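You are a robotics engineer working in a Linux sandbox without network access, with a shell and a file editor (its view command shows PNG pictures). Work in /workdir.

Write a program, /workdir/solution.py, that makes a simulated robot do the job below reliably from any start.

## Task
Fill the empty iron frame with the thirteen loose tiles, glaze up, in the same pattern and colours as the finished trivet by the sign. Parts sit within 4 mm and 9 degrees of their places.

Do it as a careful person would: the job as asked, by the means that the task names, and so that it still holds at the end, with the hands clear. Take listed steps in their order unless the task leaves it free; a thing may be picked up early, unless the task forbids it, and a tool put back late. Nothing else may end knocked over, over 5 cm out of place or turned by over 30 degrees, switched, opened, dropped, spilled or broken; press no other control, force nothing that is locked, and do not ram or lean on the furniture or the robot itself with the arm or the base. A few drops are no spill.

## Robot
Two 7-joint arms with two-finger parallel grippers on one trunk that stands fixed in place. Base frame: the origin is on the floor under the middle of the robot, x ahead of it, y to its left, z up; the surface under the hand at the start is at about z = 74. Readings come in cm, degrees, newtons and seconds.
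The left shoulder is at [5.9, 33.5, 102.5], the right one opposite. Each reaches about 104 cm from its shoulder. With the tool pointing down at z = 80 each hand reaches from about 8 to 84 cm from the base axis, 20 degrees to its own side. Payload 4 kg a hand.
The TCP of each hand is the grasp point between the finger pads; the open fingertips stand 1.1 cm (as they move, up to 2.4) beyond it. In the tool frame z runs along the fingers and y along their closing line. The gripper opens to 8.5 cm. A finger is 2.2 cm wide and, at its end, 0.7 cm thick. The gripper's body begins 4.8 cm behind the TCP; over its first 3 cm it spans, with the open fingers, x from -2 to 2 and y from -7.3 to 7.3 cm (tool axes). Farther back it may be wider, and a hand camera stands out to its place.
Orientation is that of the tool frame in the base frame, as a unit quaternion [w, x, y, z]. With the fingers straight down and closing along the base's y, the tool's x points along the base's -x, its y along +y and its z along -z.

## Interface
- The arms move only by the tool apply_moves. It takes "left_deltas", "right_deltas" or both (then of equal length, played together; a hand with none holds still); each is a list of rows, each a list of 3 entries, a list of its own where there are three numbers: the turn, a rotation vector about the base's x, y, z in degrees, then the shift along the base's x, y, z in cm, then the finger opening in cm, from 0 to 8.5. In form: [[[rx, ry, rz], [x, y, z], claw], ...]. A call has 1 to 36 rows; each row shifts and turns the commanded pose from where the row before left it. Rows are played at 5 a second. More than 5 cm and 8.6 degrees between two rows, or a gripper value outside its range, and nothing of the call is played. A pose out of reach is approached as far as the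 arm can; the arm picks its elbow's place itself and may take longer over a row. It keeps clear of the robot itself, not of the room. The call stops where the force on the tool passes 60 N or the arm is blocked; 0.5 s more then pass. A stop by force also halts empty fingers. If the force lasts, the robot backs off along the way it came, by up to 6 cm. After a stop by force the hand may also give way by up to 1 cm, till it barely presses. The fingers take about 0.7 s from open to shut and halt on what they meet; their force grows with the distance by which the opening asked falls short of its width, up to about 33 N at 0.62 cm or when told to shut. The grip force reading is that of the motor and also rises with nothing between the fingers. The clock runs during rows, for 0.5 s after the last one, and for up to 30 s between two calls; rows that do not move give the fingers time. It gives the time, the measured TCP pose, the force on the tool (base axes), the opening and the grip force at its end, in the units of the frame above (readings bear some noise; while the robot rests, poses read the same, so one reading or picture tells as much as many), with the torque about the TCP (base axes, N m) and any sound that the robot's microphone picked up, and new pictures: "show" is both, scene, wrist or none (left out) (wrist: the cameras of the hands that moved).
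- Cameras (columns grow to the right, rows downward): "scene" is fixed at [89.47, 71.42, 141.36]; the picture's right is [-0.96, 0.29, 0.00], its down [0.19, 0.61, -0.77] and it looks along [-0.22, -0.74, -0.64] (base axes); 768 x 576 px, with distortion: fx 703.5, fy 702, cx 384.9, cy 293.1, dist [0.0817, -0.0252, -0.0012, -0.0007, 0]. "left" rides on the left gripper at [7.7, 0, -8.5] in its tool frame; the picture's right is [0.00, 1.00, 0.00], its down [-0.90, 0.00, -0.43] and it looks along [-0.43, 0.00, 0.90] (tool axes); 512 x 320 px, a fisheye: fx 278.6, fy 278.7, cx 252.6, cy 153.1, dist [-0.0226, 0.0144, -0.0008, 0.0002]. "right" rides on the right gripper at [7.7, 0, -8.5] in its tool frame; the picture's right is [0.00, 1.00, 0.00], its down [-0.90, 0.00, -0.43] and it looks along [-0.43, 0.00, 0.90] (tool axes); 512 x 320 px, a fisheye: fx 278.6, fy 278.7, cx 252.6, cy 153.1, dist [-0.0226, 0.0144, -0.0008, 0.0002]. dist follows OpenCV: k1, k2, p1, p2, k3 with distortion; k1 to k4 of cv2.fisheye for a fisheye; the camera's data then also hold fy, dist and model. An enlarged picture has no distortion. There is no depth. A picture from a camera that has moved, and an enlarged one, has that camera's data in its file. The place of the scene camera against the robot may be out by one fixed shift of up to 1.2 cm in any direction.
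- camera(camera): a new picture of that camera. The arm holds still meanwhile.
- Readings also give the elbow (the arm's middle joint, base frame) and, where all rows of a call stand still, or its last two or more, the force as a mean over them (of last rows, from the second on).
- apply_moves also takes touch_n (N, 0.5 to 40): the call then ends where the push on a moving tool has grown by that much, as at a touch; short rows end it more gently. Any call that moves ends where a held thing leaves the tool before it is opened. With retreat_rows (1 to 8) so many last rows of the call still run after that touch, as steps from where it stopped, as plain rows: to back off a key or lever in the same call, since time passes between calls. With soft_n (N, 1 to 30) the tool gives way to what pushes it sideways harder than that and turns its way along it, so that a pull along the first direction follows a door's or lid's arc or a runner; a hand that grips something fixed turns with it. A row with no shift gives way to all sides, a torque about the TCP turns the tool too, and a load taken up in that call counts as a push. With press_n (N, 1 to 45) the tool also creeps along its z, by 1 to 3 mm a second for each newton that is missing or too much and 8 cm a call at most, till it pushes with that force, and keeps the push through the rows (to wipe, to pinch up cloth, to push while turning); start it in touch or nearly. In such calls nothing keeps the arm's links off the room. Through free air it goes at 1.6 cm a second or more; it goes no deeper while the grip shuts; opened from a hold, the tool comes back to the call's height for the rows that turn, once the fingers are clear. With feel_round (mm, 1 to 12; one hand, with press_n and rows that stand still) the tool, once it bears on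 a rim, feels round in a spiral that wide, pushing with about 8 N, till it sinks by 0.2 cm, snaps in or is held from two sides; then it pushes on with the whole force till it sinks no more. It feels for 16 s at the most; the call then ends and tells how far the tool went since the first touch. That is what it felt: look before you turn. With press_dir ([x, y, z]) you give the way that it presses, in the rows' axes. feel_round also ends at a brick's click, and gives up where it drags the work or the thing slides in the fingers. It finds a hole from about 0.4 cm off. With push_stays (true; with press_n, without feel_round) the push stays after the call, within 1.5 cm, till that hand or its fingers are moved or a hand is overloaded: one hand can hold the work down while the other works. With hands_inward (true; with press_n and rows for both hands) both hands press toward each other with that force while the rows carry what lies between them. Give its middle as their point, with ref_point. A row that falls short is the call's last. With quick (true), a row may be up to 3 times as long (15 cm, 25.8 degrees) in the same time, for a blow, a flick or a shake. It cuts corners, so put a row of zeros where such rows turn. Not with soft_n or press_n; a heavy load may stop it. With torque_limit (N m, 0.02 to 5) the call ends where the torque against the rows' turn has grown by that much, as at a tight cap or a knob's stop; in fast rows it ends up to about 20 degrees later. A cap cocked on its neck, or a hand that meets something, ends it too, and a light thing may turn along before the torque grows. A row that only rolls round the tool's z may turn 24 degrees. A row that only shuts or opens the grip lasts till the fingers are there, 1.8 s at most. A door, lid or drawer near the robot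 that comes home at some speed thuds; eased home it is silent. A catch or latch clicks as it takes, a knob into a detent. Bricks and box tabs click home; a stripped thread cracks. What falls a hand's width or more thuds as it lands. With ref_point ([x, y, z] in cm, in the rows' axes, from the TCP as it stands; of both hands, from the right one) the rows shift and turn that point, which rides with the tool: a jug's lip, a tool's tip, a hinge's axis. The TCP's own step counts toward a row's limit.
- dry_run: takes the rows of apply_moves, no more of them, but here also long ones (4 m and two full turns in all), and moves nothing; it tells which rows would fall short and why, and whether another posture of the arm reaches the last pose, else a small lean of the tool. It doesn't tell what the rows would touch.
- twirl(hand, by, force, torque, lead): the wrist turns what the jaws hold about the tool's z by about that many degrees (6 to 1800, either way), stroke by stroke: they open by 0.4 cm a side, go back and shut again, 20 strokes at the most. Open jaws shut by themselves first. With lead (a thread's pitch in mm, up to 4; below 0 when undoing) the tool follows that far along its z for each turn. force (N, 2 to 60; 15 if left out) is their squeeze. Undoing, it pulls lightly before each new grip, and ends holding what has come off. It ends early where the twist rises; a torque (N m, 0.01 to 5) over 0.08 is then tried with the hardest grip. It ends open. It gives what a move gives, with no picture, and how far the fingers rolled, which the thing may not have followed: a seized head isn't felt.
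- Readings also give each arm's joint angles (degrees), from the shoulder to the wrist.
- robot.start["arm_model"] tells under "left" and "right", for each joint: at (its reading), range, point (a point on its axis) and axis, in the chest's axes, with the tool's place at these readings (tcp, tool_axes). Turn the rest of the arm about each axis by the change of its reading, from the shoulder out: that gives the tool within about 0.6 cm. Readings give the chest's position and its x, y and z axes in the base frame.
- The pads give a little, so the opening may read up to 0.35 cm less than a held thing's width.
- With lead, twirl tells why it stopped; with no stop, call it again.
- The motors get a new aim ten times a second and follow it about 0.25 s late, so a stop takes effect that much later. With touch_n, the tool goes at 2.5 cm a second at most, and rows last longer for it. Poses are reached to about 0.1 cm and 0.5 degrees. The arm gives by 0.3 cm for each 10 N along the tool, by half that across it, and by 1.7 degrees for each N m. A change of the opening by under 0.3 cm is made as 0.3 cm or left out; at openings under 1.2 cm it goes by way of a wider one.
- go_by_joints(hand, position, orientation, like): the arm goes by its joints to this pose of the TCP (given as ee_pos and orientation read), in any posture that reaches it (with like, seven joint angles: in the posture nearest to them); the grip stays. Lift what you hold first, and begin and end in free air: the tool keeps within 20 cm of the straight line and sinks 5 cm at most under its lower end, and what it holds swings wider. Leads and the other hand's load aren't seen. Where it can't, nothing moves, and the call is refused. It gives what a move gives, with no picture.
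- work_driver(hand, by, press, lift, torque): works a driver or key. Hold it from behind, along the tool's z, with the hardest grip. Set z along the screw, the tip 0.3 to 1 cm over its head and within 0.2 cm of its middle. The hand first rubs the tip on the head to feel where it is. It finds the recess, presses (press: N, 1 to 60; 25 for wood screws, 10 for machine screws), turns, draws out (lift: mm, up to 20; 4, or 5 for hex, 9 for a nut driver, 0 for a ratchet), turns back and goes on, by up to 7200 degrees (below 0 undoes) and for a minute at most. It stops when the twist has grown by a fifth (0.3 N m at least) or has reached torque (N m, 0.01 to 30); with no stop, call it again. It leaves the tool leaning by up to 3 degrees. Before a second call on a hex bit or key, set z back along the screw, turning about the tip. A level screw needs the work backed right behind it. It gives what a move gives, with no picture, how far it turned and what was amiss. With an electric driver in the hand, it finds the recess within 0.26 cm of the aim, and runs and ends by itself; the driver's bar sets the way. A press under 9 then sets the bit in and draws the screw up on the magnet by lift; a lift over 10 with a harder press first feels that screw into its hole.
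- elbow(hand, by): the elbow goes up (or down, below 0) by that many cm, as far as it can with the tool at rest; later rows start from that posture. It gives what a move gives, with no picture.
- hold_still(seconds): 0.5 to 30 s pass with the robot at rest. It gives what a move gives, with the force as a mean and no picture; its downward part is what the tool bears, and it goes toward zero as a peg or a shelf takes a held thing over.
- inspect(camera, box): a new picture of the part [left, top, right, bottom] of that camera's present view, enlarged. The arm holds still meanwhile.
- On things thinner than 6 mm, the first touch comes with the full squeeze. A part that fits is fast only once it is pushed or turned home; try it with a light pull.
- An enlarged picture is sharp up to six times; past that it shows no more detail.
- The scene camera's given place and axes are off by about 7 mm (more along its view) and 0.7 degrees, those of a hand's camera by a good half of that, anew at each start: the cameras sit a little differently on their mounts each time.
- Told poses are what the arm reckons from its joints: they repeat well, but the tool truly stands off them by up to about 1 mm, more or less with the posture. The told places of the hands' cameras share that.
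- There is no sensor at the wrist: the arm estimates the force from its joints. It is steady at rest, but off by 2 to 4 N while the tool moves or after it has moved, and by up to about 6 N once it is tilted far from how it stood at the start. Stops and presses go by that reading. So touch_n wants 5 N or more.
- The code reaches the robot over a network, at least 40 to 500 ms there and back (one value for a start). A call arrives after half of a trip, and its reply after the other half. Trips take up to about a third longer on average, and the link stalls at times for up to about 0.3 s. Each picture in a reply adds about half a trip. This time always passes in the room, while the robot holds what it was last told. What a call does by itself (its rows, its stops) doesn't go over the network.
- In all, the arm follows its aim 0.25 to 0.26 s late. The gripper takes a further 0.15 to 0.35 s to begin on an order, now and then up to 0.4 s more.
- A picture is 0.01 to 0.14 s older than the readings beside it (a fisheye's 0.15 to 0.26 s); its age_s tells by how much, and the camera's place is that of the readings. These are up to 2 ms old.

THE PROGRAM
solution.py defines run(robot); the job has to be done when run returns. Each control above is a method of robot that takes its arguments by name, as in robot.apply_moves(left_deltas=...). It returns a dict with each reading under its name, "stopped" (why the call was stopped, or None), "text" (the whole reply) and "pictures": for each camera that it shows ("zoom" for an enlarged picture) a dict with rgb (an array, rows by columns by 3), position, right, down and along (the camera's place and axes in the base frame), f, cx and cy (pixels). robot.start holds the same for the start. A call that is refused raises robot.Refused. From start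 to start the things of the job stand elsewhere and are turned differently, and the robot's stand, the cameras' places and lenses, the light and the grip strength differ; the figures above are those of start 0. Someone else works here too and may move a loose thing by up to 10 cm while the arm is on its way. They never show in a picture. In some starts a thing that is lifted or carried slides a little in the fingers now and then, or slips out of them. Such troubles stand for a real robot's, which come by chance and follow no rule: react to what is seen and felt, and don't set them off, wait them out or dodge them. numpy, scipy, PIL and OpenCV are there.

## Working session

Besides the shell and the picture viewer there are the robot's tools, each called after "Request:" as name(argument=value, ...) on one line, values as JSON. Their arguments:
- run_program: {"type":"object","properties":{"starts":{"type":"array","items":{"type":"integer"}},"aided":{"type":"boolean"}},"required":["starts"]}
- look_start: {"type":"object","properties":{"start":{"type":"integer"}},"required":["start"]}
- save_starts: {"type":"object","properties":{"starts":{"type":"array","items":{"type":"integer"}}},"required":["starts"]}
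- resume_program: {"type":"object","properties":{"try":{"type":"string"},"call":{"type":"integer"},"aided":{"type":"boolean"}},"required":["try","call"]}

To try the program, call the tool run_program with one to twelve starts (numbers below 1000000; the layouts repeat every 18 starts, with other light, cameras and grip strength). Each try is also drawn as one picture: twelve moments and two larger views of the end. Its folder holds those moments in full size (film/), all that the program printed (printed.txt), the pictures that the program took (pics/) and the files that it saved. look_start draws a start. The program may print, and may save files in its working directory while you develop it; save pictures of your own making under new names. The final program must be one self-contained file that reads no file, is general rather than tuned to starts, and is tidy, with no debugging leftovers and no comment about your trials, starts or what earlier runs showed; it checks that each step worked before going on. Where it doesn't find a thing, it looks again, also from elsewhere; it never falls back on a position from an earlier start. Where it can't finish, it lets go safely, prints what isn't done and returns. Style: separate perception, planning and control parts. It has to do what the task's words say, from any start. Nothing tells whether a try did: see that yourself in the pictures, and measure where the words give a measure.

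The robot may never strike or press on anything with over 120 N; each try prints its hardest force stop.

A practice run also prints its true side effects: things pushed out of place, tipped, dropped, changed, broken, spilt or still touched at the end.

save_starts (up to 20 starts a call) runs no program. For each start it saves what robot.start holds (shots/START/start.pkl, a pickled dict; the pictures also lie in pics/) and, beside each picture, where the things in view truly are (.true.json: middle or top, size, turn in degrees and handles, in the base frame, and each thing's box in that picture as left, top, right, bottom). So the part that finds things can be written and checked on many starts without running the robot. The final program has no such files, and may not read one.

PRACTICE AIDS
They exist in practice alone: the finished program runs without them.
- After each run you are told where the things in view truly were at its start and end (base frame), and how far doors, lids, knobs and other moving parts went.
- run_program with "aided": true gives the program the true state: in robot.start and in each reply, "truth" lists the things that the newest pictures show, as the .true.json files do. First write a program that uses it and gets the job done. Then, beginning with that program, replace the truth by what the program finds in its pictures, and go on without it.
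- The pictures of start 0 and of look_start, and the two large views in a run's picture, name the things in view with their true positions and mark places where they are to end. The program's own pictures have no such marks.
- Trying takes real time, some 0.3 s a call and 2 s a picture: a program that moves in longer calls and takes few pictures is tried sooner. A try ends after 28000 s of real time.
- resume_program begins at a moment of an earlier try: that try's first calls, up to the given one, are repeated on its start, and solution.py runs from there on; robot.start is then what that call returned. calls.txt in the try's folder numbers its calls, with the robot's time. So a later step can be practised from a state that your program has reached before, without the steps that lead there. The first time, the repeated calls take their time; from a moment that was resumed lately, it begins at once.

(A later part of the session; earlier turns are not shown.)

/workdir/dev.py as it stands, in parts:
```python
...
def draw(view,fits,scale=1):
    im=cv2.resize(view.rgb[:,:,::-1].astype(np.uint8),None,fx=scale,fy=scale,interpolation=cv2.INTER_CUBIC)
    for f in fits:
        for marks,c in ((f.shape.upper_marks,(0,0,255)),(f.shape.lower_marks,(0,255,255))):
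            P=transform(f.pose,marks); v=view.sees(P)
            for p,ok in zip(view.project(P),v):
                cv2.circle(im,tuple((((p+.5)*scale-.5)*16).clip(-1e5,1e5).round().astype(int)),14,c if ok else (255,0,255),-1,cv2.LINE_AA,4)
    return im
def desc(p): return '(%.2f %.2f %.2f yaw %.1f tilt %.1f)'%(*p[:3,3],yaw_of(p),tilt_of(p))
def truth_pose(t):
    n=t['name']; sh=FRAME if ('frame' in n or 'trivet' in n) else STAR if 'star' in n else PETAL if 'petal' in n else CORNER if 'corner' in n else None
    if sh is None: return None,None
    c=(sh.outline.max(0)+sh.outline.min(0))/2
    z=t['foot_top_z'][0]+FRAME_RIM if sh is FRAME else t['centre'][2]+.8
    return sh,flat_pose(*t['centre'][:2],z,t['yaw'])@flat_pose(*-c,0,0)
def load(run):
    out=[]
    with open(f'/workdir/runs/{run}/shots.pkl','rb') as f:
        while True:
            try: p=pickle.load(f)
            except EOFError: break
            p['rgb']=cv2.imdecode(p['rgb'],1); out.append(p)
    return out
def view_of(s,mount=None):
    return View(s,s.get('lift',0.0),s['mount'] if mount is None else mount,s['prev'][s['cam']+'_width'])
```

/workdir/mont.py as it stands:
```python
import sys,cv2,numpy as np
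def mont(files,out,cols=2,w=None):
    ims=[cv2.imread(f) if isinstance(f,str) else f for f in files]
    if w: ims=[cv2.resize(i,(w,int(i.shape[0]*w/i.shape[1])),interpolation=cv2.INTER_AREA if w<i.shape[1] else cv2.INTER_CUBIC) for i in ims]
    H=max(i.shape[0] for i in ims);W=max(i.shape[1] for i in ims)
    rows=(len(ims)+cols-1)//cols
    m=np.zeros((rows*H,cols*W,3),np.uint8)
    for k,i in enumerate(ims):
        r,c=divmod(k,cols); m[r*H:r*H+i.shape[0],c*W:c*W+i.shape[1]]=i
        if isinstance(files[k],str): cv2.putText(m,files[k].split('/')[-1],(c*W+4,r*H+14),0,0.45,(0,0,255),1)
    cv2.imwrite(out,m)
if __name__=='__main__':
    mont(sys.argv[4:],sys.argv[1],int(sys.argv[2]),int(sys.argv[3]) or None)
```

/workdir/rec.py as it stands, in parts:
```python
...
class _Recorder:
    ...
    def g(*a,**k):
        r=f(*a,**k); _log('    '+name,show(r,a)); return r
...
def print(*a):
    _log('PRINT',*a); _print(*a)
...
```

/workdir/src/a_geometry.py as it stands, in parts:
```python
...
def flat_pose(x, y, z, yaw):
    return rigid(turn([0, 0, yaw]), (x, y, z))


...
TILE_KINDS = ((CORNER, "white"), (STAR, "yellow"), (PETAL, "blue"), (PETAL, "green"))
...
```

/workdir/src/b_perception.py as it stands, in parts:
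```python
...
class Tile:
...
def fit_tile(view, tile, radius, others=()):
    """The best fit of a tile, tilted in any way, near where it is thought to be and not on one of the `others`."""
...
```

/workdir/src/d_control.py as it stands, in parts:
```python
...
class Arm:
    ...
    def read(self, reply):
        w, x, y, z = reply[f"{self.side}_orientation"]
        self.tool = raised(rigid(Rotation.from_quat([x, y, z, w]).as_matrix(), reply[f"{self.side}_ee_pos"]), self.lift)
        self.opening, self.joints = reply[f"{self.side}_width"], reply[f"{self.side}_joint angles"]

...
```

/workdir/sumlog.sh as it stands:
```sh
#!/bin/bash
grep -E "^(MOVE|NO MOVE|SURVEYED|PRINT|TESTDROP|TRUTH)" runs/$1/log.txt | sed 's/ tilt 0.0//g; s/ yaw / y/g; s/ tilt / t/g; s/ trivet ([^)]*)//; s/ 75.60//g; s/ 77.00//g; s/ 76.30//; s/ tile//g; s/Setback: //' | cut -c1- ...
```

```bash
cd /workdir; for s in 29 21; do echo "== $s"; ./sumlog.sh 011_start$s 175 | grep -v "SLOT"; done
```

```text
== 29
TRUTH odd []
SURVEYED frame (63.16 3.95 y9.3) open 13 loose 13 unseen [] odd []
PRINT the white corner does not lie as it did.
TRUTH odd []
SURVEYED frame (63.16 3.94 y9.3) open 11 loose 11 unseen [] odd []
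MOVE white corner (93.03 -14.83 y120.0) right hlr 30/40/-0 w 1.93 cost 3.9 ASIDE 3/40/-0 (70.00 -30.00 y93.1)
TESTDROP blue petal off [-1.2 -1.1] at (58.35 5.57 79.46 y139.6 t0.1)
PRINT test drop.
TRUTH odd [('blue petal', [60.0, 6.7, 77.1], 82.0, 90)]
SURVEYED frame (63.13 3.94 y9.2) open 7 loose 7 unseen [] odd ['blue petal(60.85 6.32 77.22 y-49.2 t50.2)']
MOVE blue petal (60.85 6.32 77.22 y-49.2 t50.2) left hlr -34/30/16 w 3.66 cost 6.2 ASIDE -34/50/-0 (50.00 4.00 76.49 y-56.3 t28.4)
PRINT the fingers did not get hold of the blue petal.
TRUTH odd [('blue petal', [60.1, 6.9, 77.1], 110.0, 77)]
SURVEYED frame (63.13 3.96 y9.2) open 7 loose 7 unseen [] odd ['blue petal(61.02 7.14 77.54 y149.1 t36.5)']
NO MOVE; open 6 loose ['blue petal(63.97 19.32 y73.2)', 'green petal(76.17 27.52 y-152.5)', 'blue petal(66.23 32.25 y-36.6)', 'green petal(71.69 -18.38 y-12.2)', 'green petal(
TRUTH odd [('blue petal', [60.1, 6.9, 77.1], 110.0, 77)]
SURVEYED frame (63.13 3.92 y9.1) open 6 loose 6 unseen [] odd ['blue petal(61.27 7.22 77.41 y65.2 t2.6)']
MOVE blue petal (61.27 7.22 77.41 y65.2 t2.6) left hlr -92/27/0 w 3.66 cost 4.8 ASIDE -19/30/-0 (56.00 16.00 y138.2)
PRINT the blue petal does not lie as it did.
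TRUTH odd [('blue petal', [60.1, 6.9, 77.1], 110.0, 77)]
SURVEYED frame (63.12 3.95 y9.2) open 6 loose 6 unseen [] odd ['blue petal(60.98 6.96 76.51 y67.0 t8.0)']
NO MOVE; open 6 loose ['blue petal(64.10 19.32 y73.2)', 'green petal(76.10 27.52 y-152.5)', 'blue petal(66.15 32.21 y-30.5)', 'green petal(71.61 -18.46 y-12.2)', 'green petal(
PRINT Not done. Not in place: green petal, blue petal, green petal, blue petal, green petal, blue petal.
== 21
TRUTH odd []
SURVEYED frame (65.22 3.71 y87.4) open 13 loose 13 unseen [] odd []
TESTDROP white corner off [-0.4 -2.4] at (57.68 -2.84 82.75 y-109.8 t81.9)
PRINT test drop.
TRUTH odd []
SURVEYED frame (65.17 3.51 y87.4) open 13 loose 13 unseen [] odd ['white corner(61.65 1.05 y-173.5)']
MOVE white corner (61.65 1.05 y-173.5) left hlr 6/0/-0 w 1.93 cost 0.1 ASIDE -29/0/-0 (48.00 10.00 y150.7)
TRUTH odd []
SURVEYED frame (65.19 3.69 y87.4) open 13 loose 13 unseen [] odd []
PRINT the left arm was stopped: stopped in row 5 (left hand): the held thing left the tool; the commanded pose is now the measured one.
TRUTH odd []
SURVEYED frame (65.20 3.73 y87.5) open 11 loose 11 unseen [] odd []
TESTDROP white corner off [-0.9  1.8] at (69.28 10.08 79.31 y-3.7 t0.1)
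PRINT test drop.
TRUTH odd [('corner', [68.3, 8.5, 76.7], -4.0, 10)]
SURVEYED frame (65.21 3.71 y87.3) open 11 loose 11 unseen [] odd ['white corner(69.62 9.64 77.81 y-4.2 t10.3)']
MOVE white corner (69.62 9.64 77.81 y-4.2 t10.3) right hlr -4/10/10 w 1.93 cost 1.9 ASIDE 46/9/-0 (50.00 12.00 y45.9)
TRUTH odd []
SURVEYED frame (65.14 3.56 y87.4) open 11 loose 11 unseen [] odd []
MOVE white corner (84.92 17.41 y49.8) left hlr -40/30/-0 w 1.93 cost 3.4 ASIDE 0/30/-0 (60.00 34.00 y90.5)
MOVE yellow star (81.70 2.13 y16.9) left hlr -6/25/-0 w 5.43 cost 2.4 ASIDE -7/25/-0 (68.00 26.00 y15.6)
TESTDROP yellow star off [1.1 8.6] at (66.27 12.41 79.41 y14.4 t0.3)
PRINT test drop.
TRUTH odd [('star', [65.9, 12.3, 76.2], -2.0, 47)]
SURVEYED frame (65.22 3.73 y87.4) open 9 loose 9 unseen [] odd ['yellow star(65.94 13.00 76.85 y42.3 t47.2)']
MOVE yellow star (65.94 13.00 76.85 y42.3 t47.2) right hlr 72/10/-16 w 5.43 cost 2.6 ASIDE 45/50/-0 (52.00 12.00 75.83 y22.1 t4.9)
TRUTH odd []
SURVEYED frame (65.13 3.56 y87.4) open 9 loose 9 unseen [] odd []
PRINT the yellow star does not lie as it did.
TRUTH odd []
SURVEYED frame (65.18 3.72 y87.5) open 9 loose 9 unseen [] odd []
TESTDROP blue petal off [-0.9  4.9] at (67.54 11.63 79.39 y45.1 t0.2)
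PRINT test drop.
TRUTH odd [('blue petal', [66.3, 17.1, 74.8], 22.0, 180)]
SURVEYED frame (65.22 3.71 y87.5) open 7 loose 7 unseen [] odd []
PRINT the blue petal does not lie as it did.
PRINT Not done. Not in place: green petal, green petal, blue petal, green petal, green petal, blue petal.
```

```bash
cd /workdir && for s in 33 26 24; do echo "== $s"; ./sumlog.sh 011_start$s 175 | grep -v "SLOT"; done
```

```text
== 33
TRUTH odd []
SURVEYED frame (68.53 4.89 y0.8) open 13 loose 13 unseen [] odd []
PRINT the right arm was stopped: stopped in row 5 (right hand): the held thing left the tool; the commanded pose is now the measured one.
TRUTH odd []
SURVEYED frame (68.30 4.75 y0.7) open 13 loose 13 unseen [] odd []
TESTDROP white corner off [-0.5  2.3] at (63.15 11.89 79.33 y90.1 t0.2)
PRINT test drop.
TRUTH odd [('corner', [66.5, 19.2, 74.8], -103.0, 180)]
SURVEYED frame (68.54 4.88 y0.8) open 12 loose 12 unseen [] odd ['white corner(65.11 18.33 74.00 y0.0 t180.0)']
TESTDROP white corner off [2.3 3.9] at (75.42 13.57 79.49 y-5.2 t0.8)
PRINT test drop.
TRUTH odd [('corner', [66.5, 19.2, 74.8], -103.0, 180), ('corner', [73.1, 13.0, 76.8], 1.0, 43)]
SURVEYED frame (68.56 4.86 y0.8) open 12 loose 12 unseen [] odd ['white corner(74.43 14.64 76.67 y1.5 t42.9)', 'white corner(65.11 18.36 74.00 y0.0 t180.0)']
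MOVE white corner (74.43 14.64 76.67 y1.5 t42.9) left hlr 91/-20/-0 w 1.93 cost 2.7 ASIDE -2/23/-0 (58.00 32.00 75.70 y-91.7)
TRUTH odd [('corner', [66.5, 19.2, 74.8], -103.0, 180)]
SURVEYED frame (68.55 4.89 y0.8) open 12 loose 12 unseen [] odd ['white corner(65.13 18.33 74.00 y0.0 t180.0)']
MOVE white corner (87.60 -12.13 y90.7) right hlr 1/35/-0 w 1.93 cost 3.0 ASIDE 5/35/-0 (70.00 -28.00 y94.9)
TESTDROP yellow star off [ 8.5 -1.2] at (77.09 3.64 79.40 y13.6 t4.4)
PRINT test drop.
TRUTH odd [('star', [82.1, 5.5, 74.8], -162.0, 180), ('corner', [66.5, 19.2, 74.8], -103.0, 180)]
SURVEYED frame (68.53 4.88 y0.8) open 10 loose 10 unseen [] odd ['white corner(65.11 18.33 74.00 y0.0 t180.0)', 'yellow star(81.47 6.19 75.40 y0.0 t180.0)']
MOVE yellow star (81.47 6.19 75.40 y0.0 t180.0) left hlr -4/50/-0 w 5.43 cost 7.0 ASIDE -124/-50/0 (56.00 16.00 77.37 y33.2 t80.0)
PRINT the fingers did not get hold of the yellow star.
TRUTH odd [('star', [82.3, 6.0, 74.8], -158.0, 180), ('corner', [66.5, 19.2, 74.8], -103.0, 180)]
SURVEYED frame (68.54 4.86 y0.8) open 10 loose 10 unseen [] odd ['white corner(65.12 18.40 74.00 y0.0 t180.0)', 'yellow star(81.67 6.75 75.40 y0.0 t180.0)']
MOVE yellow star (81.67 6.75 75.40 y0.0 t180.0) right hlr -1/50/-0 w 5.43 cost 7.0 ASIDE -69/-50/-0 (50.00 -2.00 77.37 y88.1 t80.0)
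PRINT the right arm was stopped: stopped in row 6 (right hand): the held thing left the tool; the commanded pose is now the measured one.
TRUTH odd [('star', [69.8, 3.1, 76.2], 144.0, 180), ('corner', [66.5, 19.2, 74.8], -103.0, 180)]
SURVEYED frame (68.27 4.78 y0.7) open 10 loose 10 unseen [] odd ['white corner(65.15 18.40 74.00 y0.0 t180.0)', 'yellow star(69.71 2.52 76.10 y9.4)']
MOVE yellow star (69.71 2.52 76.10 y9.4) left hlr 32/-0/-0 w 5.43 cost 2.5 ASIDE -19/-0/-0 (56.00 16.00 y-41.8)
PRINT the yellow star does not lie as it did.
TRUTH odd [('star', [69.8, 3.1, 76.2], 144.0, 180), ('corner', [66.5, 19.2, 74.8], -103.0, 180)]
SURVEYED frame (68.53 4.88 y0.8) open 10 loose 10 unseen [] odd ['white corner(65.11 18.35 74.00 y0.0 t180.0)', 'yellow star(69.75 2.52 76.12 y9.4)']
MOVE yellow star (69.75 2.52 76.12 y9.4) right hlr 32/5/-0 w 5.43 cost 2.6 ASIDE 36/5/-0 (50.00 -2.00 y13.1)
TRUTH odd [('star', [50.4, -1.7, 74.8], 148.0, 180), ('corner', [66.5, 19.2, 74.8], -103.0, 180)]
SURVEYED frame (68.27 4.77 y0.7) open 10 loose 10 unseen [] odd ['white corner(65.19 18.41 74.00 y0.0 t180.0)']
PRINT the yellow star does not lie as it did.
PRINT Not done. Not in place: white corner, yellow star, green petal, blue petal, green petal, blue petal, green petal, blue petal, green petal, blue petal.
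== 26
TRUTH odd []
SURVEYED frame (65.78 5.11 y87.2) open 13 loose 13 unseen [] odd []
TESTDROP white corner off [ 2.5 -3.2] at (63.36 -2.59 79.44 y-173.3 t1.7)
PRINT test drop.
TRUTH odd [('corner', [64.6, -3.5, 76.7], 174.0, 40)]
SURVEYED frame (65.84 4.94 y87.0) open 13 loose 13 unseen [] odd ['white corner(63.19 -4.65 76.69 y173.7 t39.9)']
MOVE white corner (63.19 -4.65 76.69 y173.7 t39.9) left hlr -96/-0/-0 w 1.93 cost 1.3 ASIDE -32/40/-0 (50.00 6.00 75.84 y-121.8)
TRUTH odd []
SURVEYED frame (65.80 5.10 y87.2) open 13 loose 13 unseen [] odd []
TESTDROP white corner off [-1.6  4.3] at (57.63 13.67 82.73 y20.5 t81.8)
PRINT test drop.
TRUTH odd [('corner', [55.6, 12.0, 77.4], 37.0, 77)]
SURVEYED frame (65.81 5.14 y87.2) open 12 loose 12 unseen [] odd ['white corner(56.01 13.70 76.37 y37.0 t76.8)']
MOVE white corner (56.01 13.70 76.37 y37.0 t76.8) right hlr 127/-0/0 w 1.93 cost 3.1 ASIDE -54/50/-0 (46.00 -22.00 76.39 y-144.0 t26.8)
TRUTH odd []
SURVEYED frame (65.81 4.93 y86.9) open 12 loose 12 unseen [] odd []
TESTDROP white corner off [3.9 3.9] at (69.77 12.50 85.57 y-70.3 t74.4)
PRINT test drop.
TRUTH odd [('corner', [66.2, 6.2, 78.8], -32.0, 77)]
SURVEYED frame (65.79 5.13 y87.2) open 10 loose 10 unseen [] odd ['white corner(67.84 6.80 77.82 y-32.2 t76.9)']
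MOVE white corner (67.84 6.80 77.82 y-32.2 t76.9) right hlr 58/10/-13 w 1.60 cost 3.9 ASIDE 42/0/-42 (50.00 6.00 76.91 y-58.0 t48.0)
TRUTH odd []
SURVEYED frame (65.85 4.96 y87.0) open 10 loose 10 unseen [] odd []
TESTDROP yellow star off [ 4.4 -3. ] at (67.53 2.92 84.15 y47.5 t61.7)
PRINT test drop.
TRUTH odd [('star', [65.1, 9.2, 77.2], -7.0, 153)]
SURVEYED frame (65.83 4.95 y87.0) open 9 loose 9 unseen [] odd ['yellow star(64.84 9.76 77.60 y34.0 t153.5)']
MOVE yellow star (64.84 9.76 77.60 y34.0 t153.5) right hlr 145/-20/-10 w 5.43 cost 5.7 ASIDE 43/60/0 (52.00 10.00 77.03 y-24.1 t75.4)
TRUTH odd []
SURVEYED frame (65.83 4.95 y86.9) open 9 loose 9 unseen [] odd []
PRINT the left arm was stopped: stopped in row 7 (left hand): the held thing left the tool; the commanded pose is now the measured one.
TRUTH odd [('green petal', [52.2, 4.8, 74.8], 7.0, 180)]
SURVEYED frame (65.80 5.13 y87.2) open 3 loose 3 unseen [] odd ['green petal(52.06 4.57 75.40 y0.0 t180.0)']
MOVE green petal (52.06 4.57 75.40 y0.0 t180.0) left hlr -128/-40/-0 w 3.75 cost 6.9 ASIDE -64/60/-0 (50.00 4.00 75.99 y-18.7 t80.0)
PRINT Not done. Not in place: green petal, green petal, green petal.
== 24
TRUTH odd []
SURVEYED frame (64.68 6.11 y3.1) open 13 loose 13 unseen [] odd []
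TESTDROP white corner off [-0.3 -2.4] at (60.00 -1.43 79.38 y-175.3 t0.1)
PRINT test drop.
TRUTH odd [('corner', [61.7, -2.3, 76.8], -178.0, 42)]
SURVEYED frame (64.76 6.18 y2.7) open 13 loose 13 unseen [] odd ['white corner(60.35 -3.85 76.67 y-177.8 t42.3)']
MOVE white corner (60.35 -3.85 76.67 y-177.8 t42.3) left hlr -88/0/0 w 1.93 cost 1.2 ASIDE -42/42/-0 (46.00 -2.00 75.85 y-131.6)
TRUTH odd []
SURVEYED frame (64.68 6.13 y3.1) open 13 loose 13 unseen [] odd []
TESTDROP white corner off [-8.2 -1.3] at (61.74 0.24 79.35 y-93.1 t0.3)
PRINT test drop.
TRUTH odd [('corner', [60.1, 1.3, 77.8], -89.0, 0)]
SURVEYED frame (64.64 6.11 y3.1) open 12 loose 12 unseen [] odd ['white corner(61.27 0.06 78.60 y-89.0)', 'white corner(82.91 17.00 78.33 y10.3 t59.8)']
MOVE white corner (82.91 17.00 78.33 y10.3 t59.8) left hlr -72/30/13 w 1.93 cost 3.1 ASIDE -66/-20/-0 (70.00 38.00 75.91 y24.0 t8.9)
PRINT the fingers did not get hold of the white corner.
TRUTH odd [('corner', [60.1, 1.3, 77.8], -89.0, 0)]
SURVEYED frame (64.67 6.12 y3.1) open 12 loose 12 unseen [] odd ['white corner(61.30 0.03 78.60 y-88.9)', 'white corner(83.02 16.87 78.14 y11.0 t55.6)']
MOVE white corner (83.02 16.87 78.14 y11.0 t55.6) left hlr -72/30/13 w 1.93 cost 5.1 ASIDE -66/-20/-0 (70.00 38.00 75.77 y24.0 t4.6)
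PRINT the fingers did not get hold of the white corner.
TRUTH odd [('corner', [60.1, 1.3, 77.8], -89.0, 0)]
SURVEYED frame (64.63 6.13 y3.1) open 12 loose 12 unseen [] odd ['white corner(61.27 0.06 78.60 y-88.9)', 'white corner(59.86 0.12 79.09 y-179.0 t18.3)']
MOVE white corner (59.86 0.12 79.09 y-179.0 t18.3) right hlr 90/20/18 w 1.93 cost 4.8 ASIDE 40/25/-0 (46.00 0.00 y130.0)
PRINT the fingers did not get hold of the white corner.
TRUTH odd [('corner', [60.1, 1.3, 77.8], -89.0, 0)]
SURVEYED frame (64.81 6.18 y2.8) open 12 loose 12 unseen [] odd ['white corner(61.46 0.14 78.60 y-89.2)', 'white corner(60.20 0.08 78.93 y-178.8 t35.3)']
TESTDROP blue petal off [-1.5  4.9] at (63.11 12.74 84.76 y-48.1 t82.0)
PRINT test drop.
TRUTH odd [('blue petal', [68.8, 12.9, 78.7], -4.0, 90), ('corner', [60.1, 1.3, 77.8], -89.0, 0)]
SURVEYED frame (64.68 6.14 y3.1) open 10 loose 10 unseen [] odd ['white corner(61.29 0.06 78.60 y-89.0)', 'white corner(59.81 0.09 79.07 y-179.0 t18.3)', 'blue petal(68.65 13.
MOVE blue petal (68.65 13.69 78.81 y41.0 t90.3) left hlr -94/10/-0 w 3.75 cost 3.1 ASIDE 93/-50/-0 (68.00 20.00 77.10 y-132.3 t30.3)
TRUTH odd [('corner', [60.1, 1.3, 77.8], -89.0, 0)]
SURVEYED frame (64.65 6.12 y3.1) open 10 loose 8 unseen ['white', 'blue'] odd ['white corner(61.29 0.06 78.60 y-88.9)']
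MOVE white corner (61.29 0.06 78.60 y-88.9) right hlr 1/0/-0 w 1.93 cost 0.1 ASIDE 40/-0/-0 (46.00 0.00 y-50.0)
TRUTH odd []
SURVEYED frame (64.81 6.18 y2.7) open 9 loose 9 unseen [] odd []
PRINT the white corner does not lie as it did.
PRINT Not done. Not in place: white corner, yellow star, green petal, blue petal, green petal, blue petal, green petal, blue petal, green petal.
```

```bash
cd /workdir && for s in 20 19; do echo "== $s"; ./sumlog.sh 011_start$s 175 | grep -v "SLOT"; done; grep -h -B2 "fell short" runs/011_start{19,20}/log.txt | cut -c1-300
```

```text
== 20
TRUTH odd []
SURVEYED frame (66.89 3.71 y86.7) open 13 loose 13 unseen [] odd []
TESTDROP white corner off [-0.3 -4.2] at (66.32 -4.29 85.71 y-20.2 t73.9)
PRINT test drop.
TRUTH odd [('corner', [65.0, -3.9, 75.3], -45.0, 53)]
SURVEYED frame (67.20 3.72 y86.5) open 13 loose 13 unseen [] odd ['white corner(65.45 -4.10 77.03 y-33.0 t49.7)']
MOVE white corner (65.45 -4.10 77.03 y-33.0 t49.7) left hlr -63/40/-40 w 1.60 cost 9.2 ASIDE -36/0/-42 (50.00 2.00 78.76 y-45.9 t48.0)
TRUTH odd [('corner', [49.9, 2.6, 74.0], -98.0, 90)]
SURVEYED frame (66.92 3.69 y86.6) open 13 loose 13 unseen [] odd ['white corner(80.04 17.61 78.07 y5.4 t58.1)']
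MOVE white corner (80.04 17.61 78.07 y5.4 t58.1) left hlr 103/-10/-14 w 1.93 cost 2.7 ASIDE -37/47/-0 (52.00 28.00 75.86 y-126.8)
PRINT the left arm fell short of its goal.
TRUTH odd [('corner', [49.9, 2.6, 74.0], -98.0, 90)]
SURVEYED frame (66.88 3.71 y86.7) open 13 loose 13 unseen [] odd ['white corner(80.08 17.52 77.98 y5.3 t56.7)']
MOVE white corner (80.08 17.52 77.98 y5.3 t56.7) left hlr -77/20/14 w 1.93 cost 2.9 ASIDE -7/-20/-0 (52.00 28.00 76.11 y83.2 t15.5)
PRINT the fingers did not get hold of the white corner.
TRUTH odd [('corner', [49.9, 2.6, 74.0], -98.0, 90)]
SURVEYED frame (66.90 3.68 y86.6) open 13 loose 12 unseen ['white'] odd []
PRINT the white corner does not sit well in the fingers.
TRUTH odd [('corner', [49.9, 2.6, 74.0], -98.0, 90)]
SURVEYED frame (66.91 3.71 y86.7) open 13 loose 13 unseen [] odd ['white corner(80.04 17.58 78.02 y4.9 t58.1)']
MOVE white corner (80.04 17.58 78.02 y4.9 t58.1) left hlr 103/-10/-14 w 1.93 cost 4.8 ASIDE 4/47/-0 (70.00 38.00 75.86 y-86.0)
PRINT the left arm fell short of its goal.
TRUTH odd [('corner', [49.9, 2.6, 74.0], -98.0, 90)]
SURVEYED frame (66.92 3.66 y86.7) open 13 loose 13 unseen [] odd ['white corner(56.91 37.70 78.00 y92.4 t61.8)']
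MOVE white corner (56.91 37.70 78.00 y92.4 t61.8) left hlr -81/0/-28 w 1.60 cost 5.1 ASIDE -2/0/-42 (48.00 32.00 77.05 y171.3 t48.0)
PRINT the fingers did not get hold of the white corner.
TRUTH odd [('corner', [49.9, 2.6, 74.0], -98.0, 90)]
SURVEYED frame (66.93 3.69 y86.6) open 13 loose 13 unseen [] odd ['white corner(48.96 2.63 75.87 y-57.7 t87.6)']
MOVE white corner (48.96 2.63 75.87 y-57.7 t87.6) right hlr 87/0/2 w 1.60 cost 3.5 ASIDE 40/0/42 (48.00 2.00 76.98 y-104.4 t48.0)
TRUTH odd []
SURVEYED frame (67.19 3.73 y86.5) open 13 loose 13 unseen [] odd []
TESTDROP white corner off [-0.5  5.1] at (61.24 1.98 82.73 y109.8 t81.9)
PRINT test drop.
TRUTH odd [('corner', [70.9, 0.3, 76.7], 126.0, 9)]
SURVEYED frame (66.94 3.69 y86.6) open 13 loose 13 unseen [] odd ['white corner(69.13 0.72 77.47 y125.9 t13.0)']
MOVE white corner (69.13 0.72 77.47 y125.9 t13.0) right hlr -54/10/0 w 1.93 cost 2.1 ASIDE 10/-3/-0 (58.00 -24.00 y-169.6)
PRINT Not done. Not in place: white corner, white corner, white corner, white corner, yellow star, green petal, blue petal, green petal, blue petal, green petal, blue petal, g
== 19
TRUTH odd []
SURVEYED frame (64.18 5.18 y12.8) open 13 loose 13 unseen [] odd []
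TESTDROP white corner off [-1.6  3.2] at (66.38 14.33 79.47 y1.7)
PRINT test drop.
TRUTH odd [('corner', [64.2, 19.7, 74.8], 4.0, 180)]
SURVEYED frame (64.17 5.16 y12.8) open 11 loose 11 unseen [] odd ['white corner(65.47 18.56 74.00 y0.0 t180.0)']
MOVE yellow star (86.87 -2.64 y33.8) right hlr 11/35/-0 w 5.43 cost 3.0 ASIDE 14/35/-0 (62.00 -20.00 y36.1)
TESTDROP blue petal off [-0.6 -1.3] at (61.35 -0.08 79.38 y-123.8 t0.4)
PRINT test drop.
TRUTH odd [('blue petal', [61.1, -0.3, 77.8], -122.0, 0), ('corner', [64.2, 19.7, 74.8], 4.0, 180)]
SURVEYED frame (64.35 5.01 y12.5) open 9 loose 9 unseen [] odd ['blue petal(61.26 -0.25 78.60 y-122.5)', 'white corner(65.40 18.63 74.00 y0.0 t180.0)']
MOVE blue petal (61.26 -0.25 78.60 y-122.5) right hlr 35/0/-0 w 3.66 cost 0.0 ASIDE 30/0/-0 (54.00 -6.00 y-127.6)
TRUTH odd [('corner', [64.2, 19.7, 74.8], 4.0, 180)]
SURVEYED frame (64.37 5.01 y12.5) open 9 loose 9 unseen [] odd ['white corner(65.47 18.58 74.00 y0.0 t180.0)']
TESTDROP blue petal off [ 1.2 -2.8] at (61.86 4.62 79.30 y145.5 t0.2)
PRINT test drop.
TRUTH odd [('blue petal', [61.7, 4.6, 77.8], 146.0, 0), ('corner', [64.2, 19.7, 74.8], 4.0, 180)]
SURVEYED frame (64.34 5.01 y12.5) open 7 loose 7 unseen [] odd ['white corner(66.99 11.78 79.49 y8.3 t56.4)', 'blue petal(61.75 4.70 78.60 y146.0)']
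MOVE white corner (66.99 11.78 79.49 y8.3 t56.4) right hlr 104/10/-12 w 1.93 cost 2.9 ASIDE 49/50/-0 (48.00 14.00 76.12 y-41.4 t15.6)
PRINT the fingers did not get hold of the white corner.
TRUTH odd [('blue petal', [61.7, 4.6, 77.8], 146.0, 0), ('corner', [64.2, 19.7, 74.8], 4.0, 180)]
SURVEYED frame (64.41 4.96 y12.0) open 7 loose 6 unseen ['blue'] odd ['white corner(65.47 18.57 74.00 y0.0 t180.0)']
PRINT the left arm fell short of its goal.
PRINT the left arm fell short of its goal.
TRUTH odd [('blue petal', [60.6, -0.2, 77.8], -172.0, 0), ('corner', [64.2, 19.7, 74.8], 4.0, 180)]
SURVEYED frame (64.06 5.07 y13.2) open 6 loose 5 unseen ['blue'] odd ['white corner(65.48 18.57 74.00 y0.0 t180.0)']
TESTDROP green petal off [ 0.7 -3.7] at (65.88 -3.19 79.40 y-78.3 t0.3)
PRINT test drop.
TRUTH odd [('blue petal', [58.7, 2.9, 77.8], -137.0, 0), ('corner', [64.2, 19.7, 74.8], 4.0, 180)]
SURVEYED frame (64.23 4.88 y12.9) open 5 loose 4 unseen ['blue'] odd ['blue petal(62.18 0.98 y-120.5)', 'white corner(65.38 18.62 74.00 y0.0 t180.0)', 'green petal(63.58 16.54
MOVE green petal (63.58 16.54 75.61 y13.9 t96.0) left hlr 28/-0/6 w 1.60 cost 4.2 ASIDE -12/0/-42 (58.00 22.00 76.59 y-26.9 t48.0)
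PRINT the fingers did not get hold of the green petal.
TRUTH odd [('blue petal', [58.7, 2.9, 77.8], -137.0, 0), ('corner', [64.2, 19.7, 74.8], 4.0, 180)]
SURVEYED frame (64.04 5.06 y13.2) open 5 loose 3 unseen ['blue', 'green'] odd ['blue petal(62.01 1.15 y-120.1)', 'white corner(65.43 18.67 74.00 y0.0 t180.0)']
NO MOVE; open 5 loose ['blue petal(62.01 1.15 y-120.1)', 'blue petal(69.11 21.99 y79.3)', 'white corner(65.43 18.67 74.00 y0.0 t180.0)']
PRINT Not done. Not in place: white corner, blue petal, blue petal, green petal, blue petal.
  [465] t=2375.0 travel<carry l [76.2, 30.3, 81.0] err [0.0, -0.01, -0.06] [0.0, -0.1, -0.1] J[5, -4, 70, -10] w=3.64 F=[-3.1, 1.0, -0.6] 
  [466] t=2378.5 travel<carry l [61.0, 5.1, 82.0] err [1.01, 1.08, 0.97] [0.5, -1.3, 0.7] J[3, 1, 54, -19] w=3.64 F=[8.1, 16.6, 10.0] 
PRINT Setback: the left arm fell short of its goal.
  [467] t=2380.4 travel<carry l [60.0, 4.0, 82.5] err [-1.03, -1.04, -0.97] [-0.6, 1.3, -0.7] J[2, 0, 56, -19] w=3.68 F=[-2.9, 3.4, 0.8] 
PRINT Setback: the left arm fell short of its goal.
--
  [110] t=395.2 travel<rise l [75.3, 20.0, 86.8] err [-0.05, 0.03, -0.02] [0.0, -0.3, 0.0] J[1, -2, 33, 2] w=8.52 F=[0.1, 0.3, -2.0] 
  [111] t=398.1 travel<pick l [78.3, 18.2, 87.4] err [-1.94, 1.31, -0.39] [22.4, 10.4, -42.5] J[26, -16, 98, -71] w=8.52 F=[-0.1, 0.2, 0.3] left hand out of reach, approached as far as the arm can: row 10 (row 10: joint 4 at its end (1 is at the shou
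PRINT Setback: the left arm fell short of its goal.
--
  [243] t=1329.5 travel<rise l [75.2, 20.0, 86.8] err [-0.01, -0.01, 0.01] [0.1, -0.0, 0.0] J[25, -32, 38, 24] w=8.52 F=[0.4, -0.4, -0.2] 
  [244] t=1332.8 travel<pick l [78.0, 18.0, 87.3] err [-2.11, 1.25, -0.45] [22.3, 11.2, -40.7] J[47, -37, 99, -72] w=8.52 F=[1.3, -0.9, 0.6] left hand out of reach, approached as far as the arm can: row 10 (row 10: joint 4 at its end (1 is at the shou
PRINT Setback: the left arm fell short of its goal.
```

```bash
cd /workdir && cat > t38.py <<'EOF'
from dev import *
import re,sys
def shots(run):
    out=[]
    with open(f'/workdir/runs/{run}/shots.pkl','rb') as f:
        while True:
            try: out.append(pickle.load(f))
            except EOFError: return out
def dec(s): s=dict(s); s['rgb']=cv2.imdecode(s['rgb'],1); return s
KIND={c:s for s,c in TILE_KINDS}
def truth_near(s,colour,p):
    T=[t for t in s['truth'] if 'tile' in t['name'] and t['name'].startswith({'white':'corner','yellow':'star'}.get(colour,colour))]
    return min(T,key=lambda t:np.linalg.norm(np.array(t['centre'][:2])-p[:2]),default=None)
if __name__=='__main__':
  cases=[]
  for run in sorted(r.split('/')[1] for r in glob.glob('runs/01[01]_*')):
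    L=open(f'runs/{run}/log.txt').read().split('\n'); S=None
    for a,b in zip(L,L[1:]):
        m=re.search(r'picture (\d+) look_down<look_closely',a)
        if not m: continue
        r=re.search(r'locate_tile (\w+) \w+ (None|\(.*?\)) from \((.*?)\)(.*)',b)
        if not r: continue
        S=S or shots(run); k=int(m.group(1)); g=[float(x) for x in re.findall(r'-?\d+\.\d+',r.group(3))]
        res=None if r.group(2)=='None' else [float(x) for x in re.findall(r'-?\d+\.\d+',r.group(2))]
        t=truth_near(S[k],r.group(1),np.array(res or g))
        cases.append(dict(run=run,k=k,colour=r.group(1),guess=g,res=res,truth=t,hint='follow_hints' in S[k]['chain'],shot=S[k],sup=max([float(x) for x in re.findall(r' (\d\.\d\d)/',r.group(4))],default=0)))
  pickle.dump(cases,open('tmp/close.pkl','wb')); print(len(cases),sum(c['res'] is None for c in cases))
  for i,c in enumerate(cases):
    if c['res'] and c['truth'] and (abs(c['res'][4]-c['truth']['tilt'])>4): print(i,c['run'][4:],c['k'],c['colour'],c['hint'],c['res'],c['truth']['centre'],c['truth']['tilt'],c['sup'])
  print('good tilted',sorted((c['sup'],c['res'][4]) for c in cases if c['res'] and c['truth'] and c['res'][4]>6 and abs(c['res'][4]-c['truth']['tilt'])<=4))
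EOF
python3 t38.py
```

```text
409 324
160 start19 126 white True [66.99, 11.78, 79.49, 8.3, 56.4] [66.9, 9.3, 76.2] 0 1.0
219 start20 35 white True [80.04, 17.61, 78.07, 5.4, 58.1] [80.1, 15.3, 74.8] 0 0.78
222 start20 43 white True [80.08, 17.52, 77.98, 5.3, 56.7] [80.1, 15.3, 74.8] 0 0.76
233 start20 87 white True [80.04, 17.58, 78.02, 4.9, 58.1] [80.1, 15.3, 74.8] 0 0.78
241 start20 100 white True [56.91, 37.7, 78.0, 92.4, 61.8] [59.7, 36.9, 74.8] 0 0.78
275 start24 48 white True [82.91, 17.0, 78.33, 10.3, 59.8] [83.2, 14.6, 74.8] 0 0.79
280 start24 58 white True [83.02, 16.87, 78.14, 11.0, 55.6] [83.2, 14.6, 74.8] 0 0.81
284 start24 67 white True [59.86, 0.12, 79.09, -179.0, 18.3] [60.1, 1.3, 77.8] 0 0.79
287 start24 75 white True [60.2, 0.08, 78.93, -178.8, 35.3] [60.1, 1.3, 77.8] 0 0.76
293 start24 98 white True [59.81, 0.09, 79.07, -179.0, 18.3] [60.1, 1.3, 77.8] 0 0.78
good tilted [(0.81, 49.7), (0.96, 51.6), (0.97, 26.0), (1.0, 10.3), (1.0, 10.3), (1.0, 11.3), (1.0, 11.9), (1.0, 12.3), (1.0, 13.0), (1.0, 38.5), (1.0, 39.9), (1.0, 42.3), (1.0, 42.9), (1.0, 44.3), (1.0, 47.2), (1.0, 48.8)]
```

```bash
cd /workdir && cat > t39.py <<'EOF'
from t38 import *
cases=pickle.load(open('tmp/close.pkl','rb'))
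ims=[]
for i in (160,219,241,284):
    c=cases[i]; v=view_of(dec(c['shot'])); g=c['guess']; t=Tile(KIND[c['colour']],c['colour'],flat_pose(*g[:4]))
    tp=truth_pose(c['truth'])[1]
    f=fit_tile(v,t,2.5,[tp]); print(i,g,desc(f.pose),f.support,f.seen); ims.append(cv2.resize(draw(v,[f],2),(400,400)))
for run,pat in (('011_start33','yellow star'),('011_start26','green petal'),('011_start21','blue petal'),('011_start29','blue petal')):
    L=open(f'runs/{run}/log.txt').read().split('\n'); S=shots(run)
    for n,l in enumerate(L):
        if (run[-2:] in('33','26') and 'find_by_either_face '+pat in l and '180.0' in l) or (run[-2:]=='29' and 'tilt 50.2)' in l and 'locate' in l) or (run[-2:]=='21' and 'locate_tile blue petal None' in l):
            k=[int(m.group(1)) for x in L[:n] for m in [re.search(r'picture (\d+)',x)] if m][-1]; print(run,k,l[:200]); ims.append(cv2.resize(draw(view_of(dec(S[k])),[],2),(400,400))); break
mont(ims,'tmp/m.png',4)
EOF
python3 t39.py; grep -n "find_by_either\|SURVEYED" runs/011_start21/log.txt | tail -4 | cut -c1-200;  grep -n "blue petal (66\|blue petal(66" runs/011_start21/log.txt | tail -5 | cut -c1-200
```

```text
160 [67.42, 12.6, 77.4, 8.1, 0.0] (66.99 11.78 79.49 yaw 8.3 tilt 56.4) 0.7586206896551724 1.0
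219 [80.6, 18.98, 75.6, -87.8, 0.0] (80.04 17.61 78.07 yaw 5.4 tilt 58.2) 0.7758620689655172 1.0
241 [55.8, 38.05, 75.6, -5.9, 0.0] (56.91 37.70 78.00 yaw 92.3 tilt 61.9) 0.7758620689655172 1.0
284 [57.92, -0.54, 77.4, -178.0, 0.0] (59.86 0.12 79.03 yaw -179.1 tilt 18.5) 0.7931034482758621 1.0
011_start33 120     find_by_either_face yellow star [('(82.09 5.68 75.40 yaw 0.0 tilt 180.0)', np.float64(0.82))] from (81.92 6.30 77.00 yaw 0.0 tilt 0.0) 
011_start26 156     find_by_either_face green petal [('(52.06 4.57 75.40 yaw 0.0 tilt 180.0)', np.float64(0.85))] from (52.13 3.56 77.00 yaw 0.0 tilt 0.0) 
011_start21 20     locate_tile blue petal None from (61.89 0.51 77.00 yaw -137.6 tilt 0.0) 0.21/1.00 0.43/1.00 0.36/1.00 0.21/1.00 0.43/1.00 0.54/1.00 0.50/1.00 0.29/1.00 0.29/1.00 0.29/1.00 0.36/1.00 0.25/1.00
553:    find_by_either_face blue petal [('(65.94 16.15 75.40 yaw 0.0 tilt 180.0)', np.float64(0.74))] from (65.44 17.39 77.00 yaw 0.0 tilt 0.0) 
556:    find_by_either_face blue petal [('(67.08 16.96 75.40 yaw 0.0 tilt 180.0)', np.float64(0.85))] from (65.44 17.39 77.00 yaw 0.0 tilt 0.0) 
559:    find_by_either_face blue petal [('(67.01 16.88 74.63 yaw 22.1 tilt 0.0)', np.float64(1.0)), ('(65.26 17.41 75.40 yaw 0.0 tilt 180.0)', np.float64(0.85))] from (65.44 17.39 77.00 yaw 0.0 tilt 0
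560:SURVEYED frame (65.22 3.71 76.30 yaw 87.5 tilt 0.0) trivet (95.89 -1.69 76.30 yaw 78.8 tilt 0.0) open 7 loose 7 unseen [] odd []
510:MOVE blue petal (66.64 17.15 75.60 yaw 48.8 tilt 0.0) left hlr 26/0/-0 w 3.66 cost 0.3 SLOT (68.46 6.68 77.00 yaw 42.4 tilt 0.0)
516:    locate_tile blue petal (66.49 17.04 75.60 yaw 50.6 tilt 0.0) from (66.64 17.15 75.60 yaw 48.8 tilt 0.0) 1.00/1.00 1.00/1.00 0.21/1.00 1.00/1.00 1.00/1.00
```

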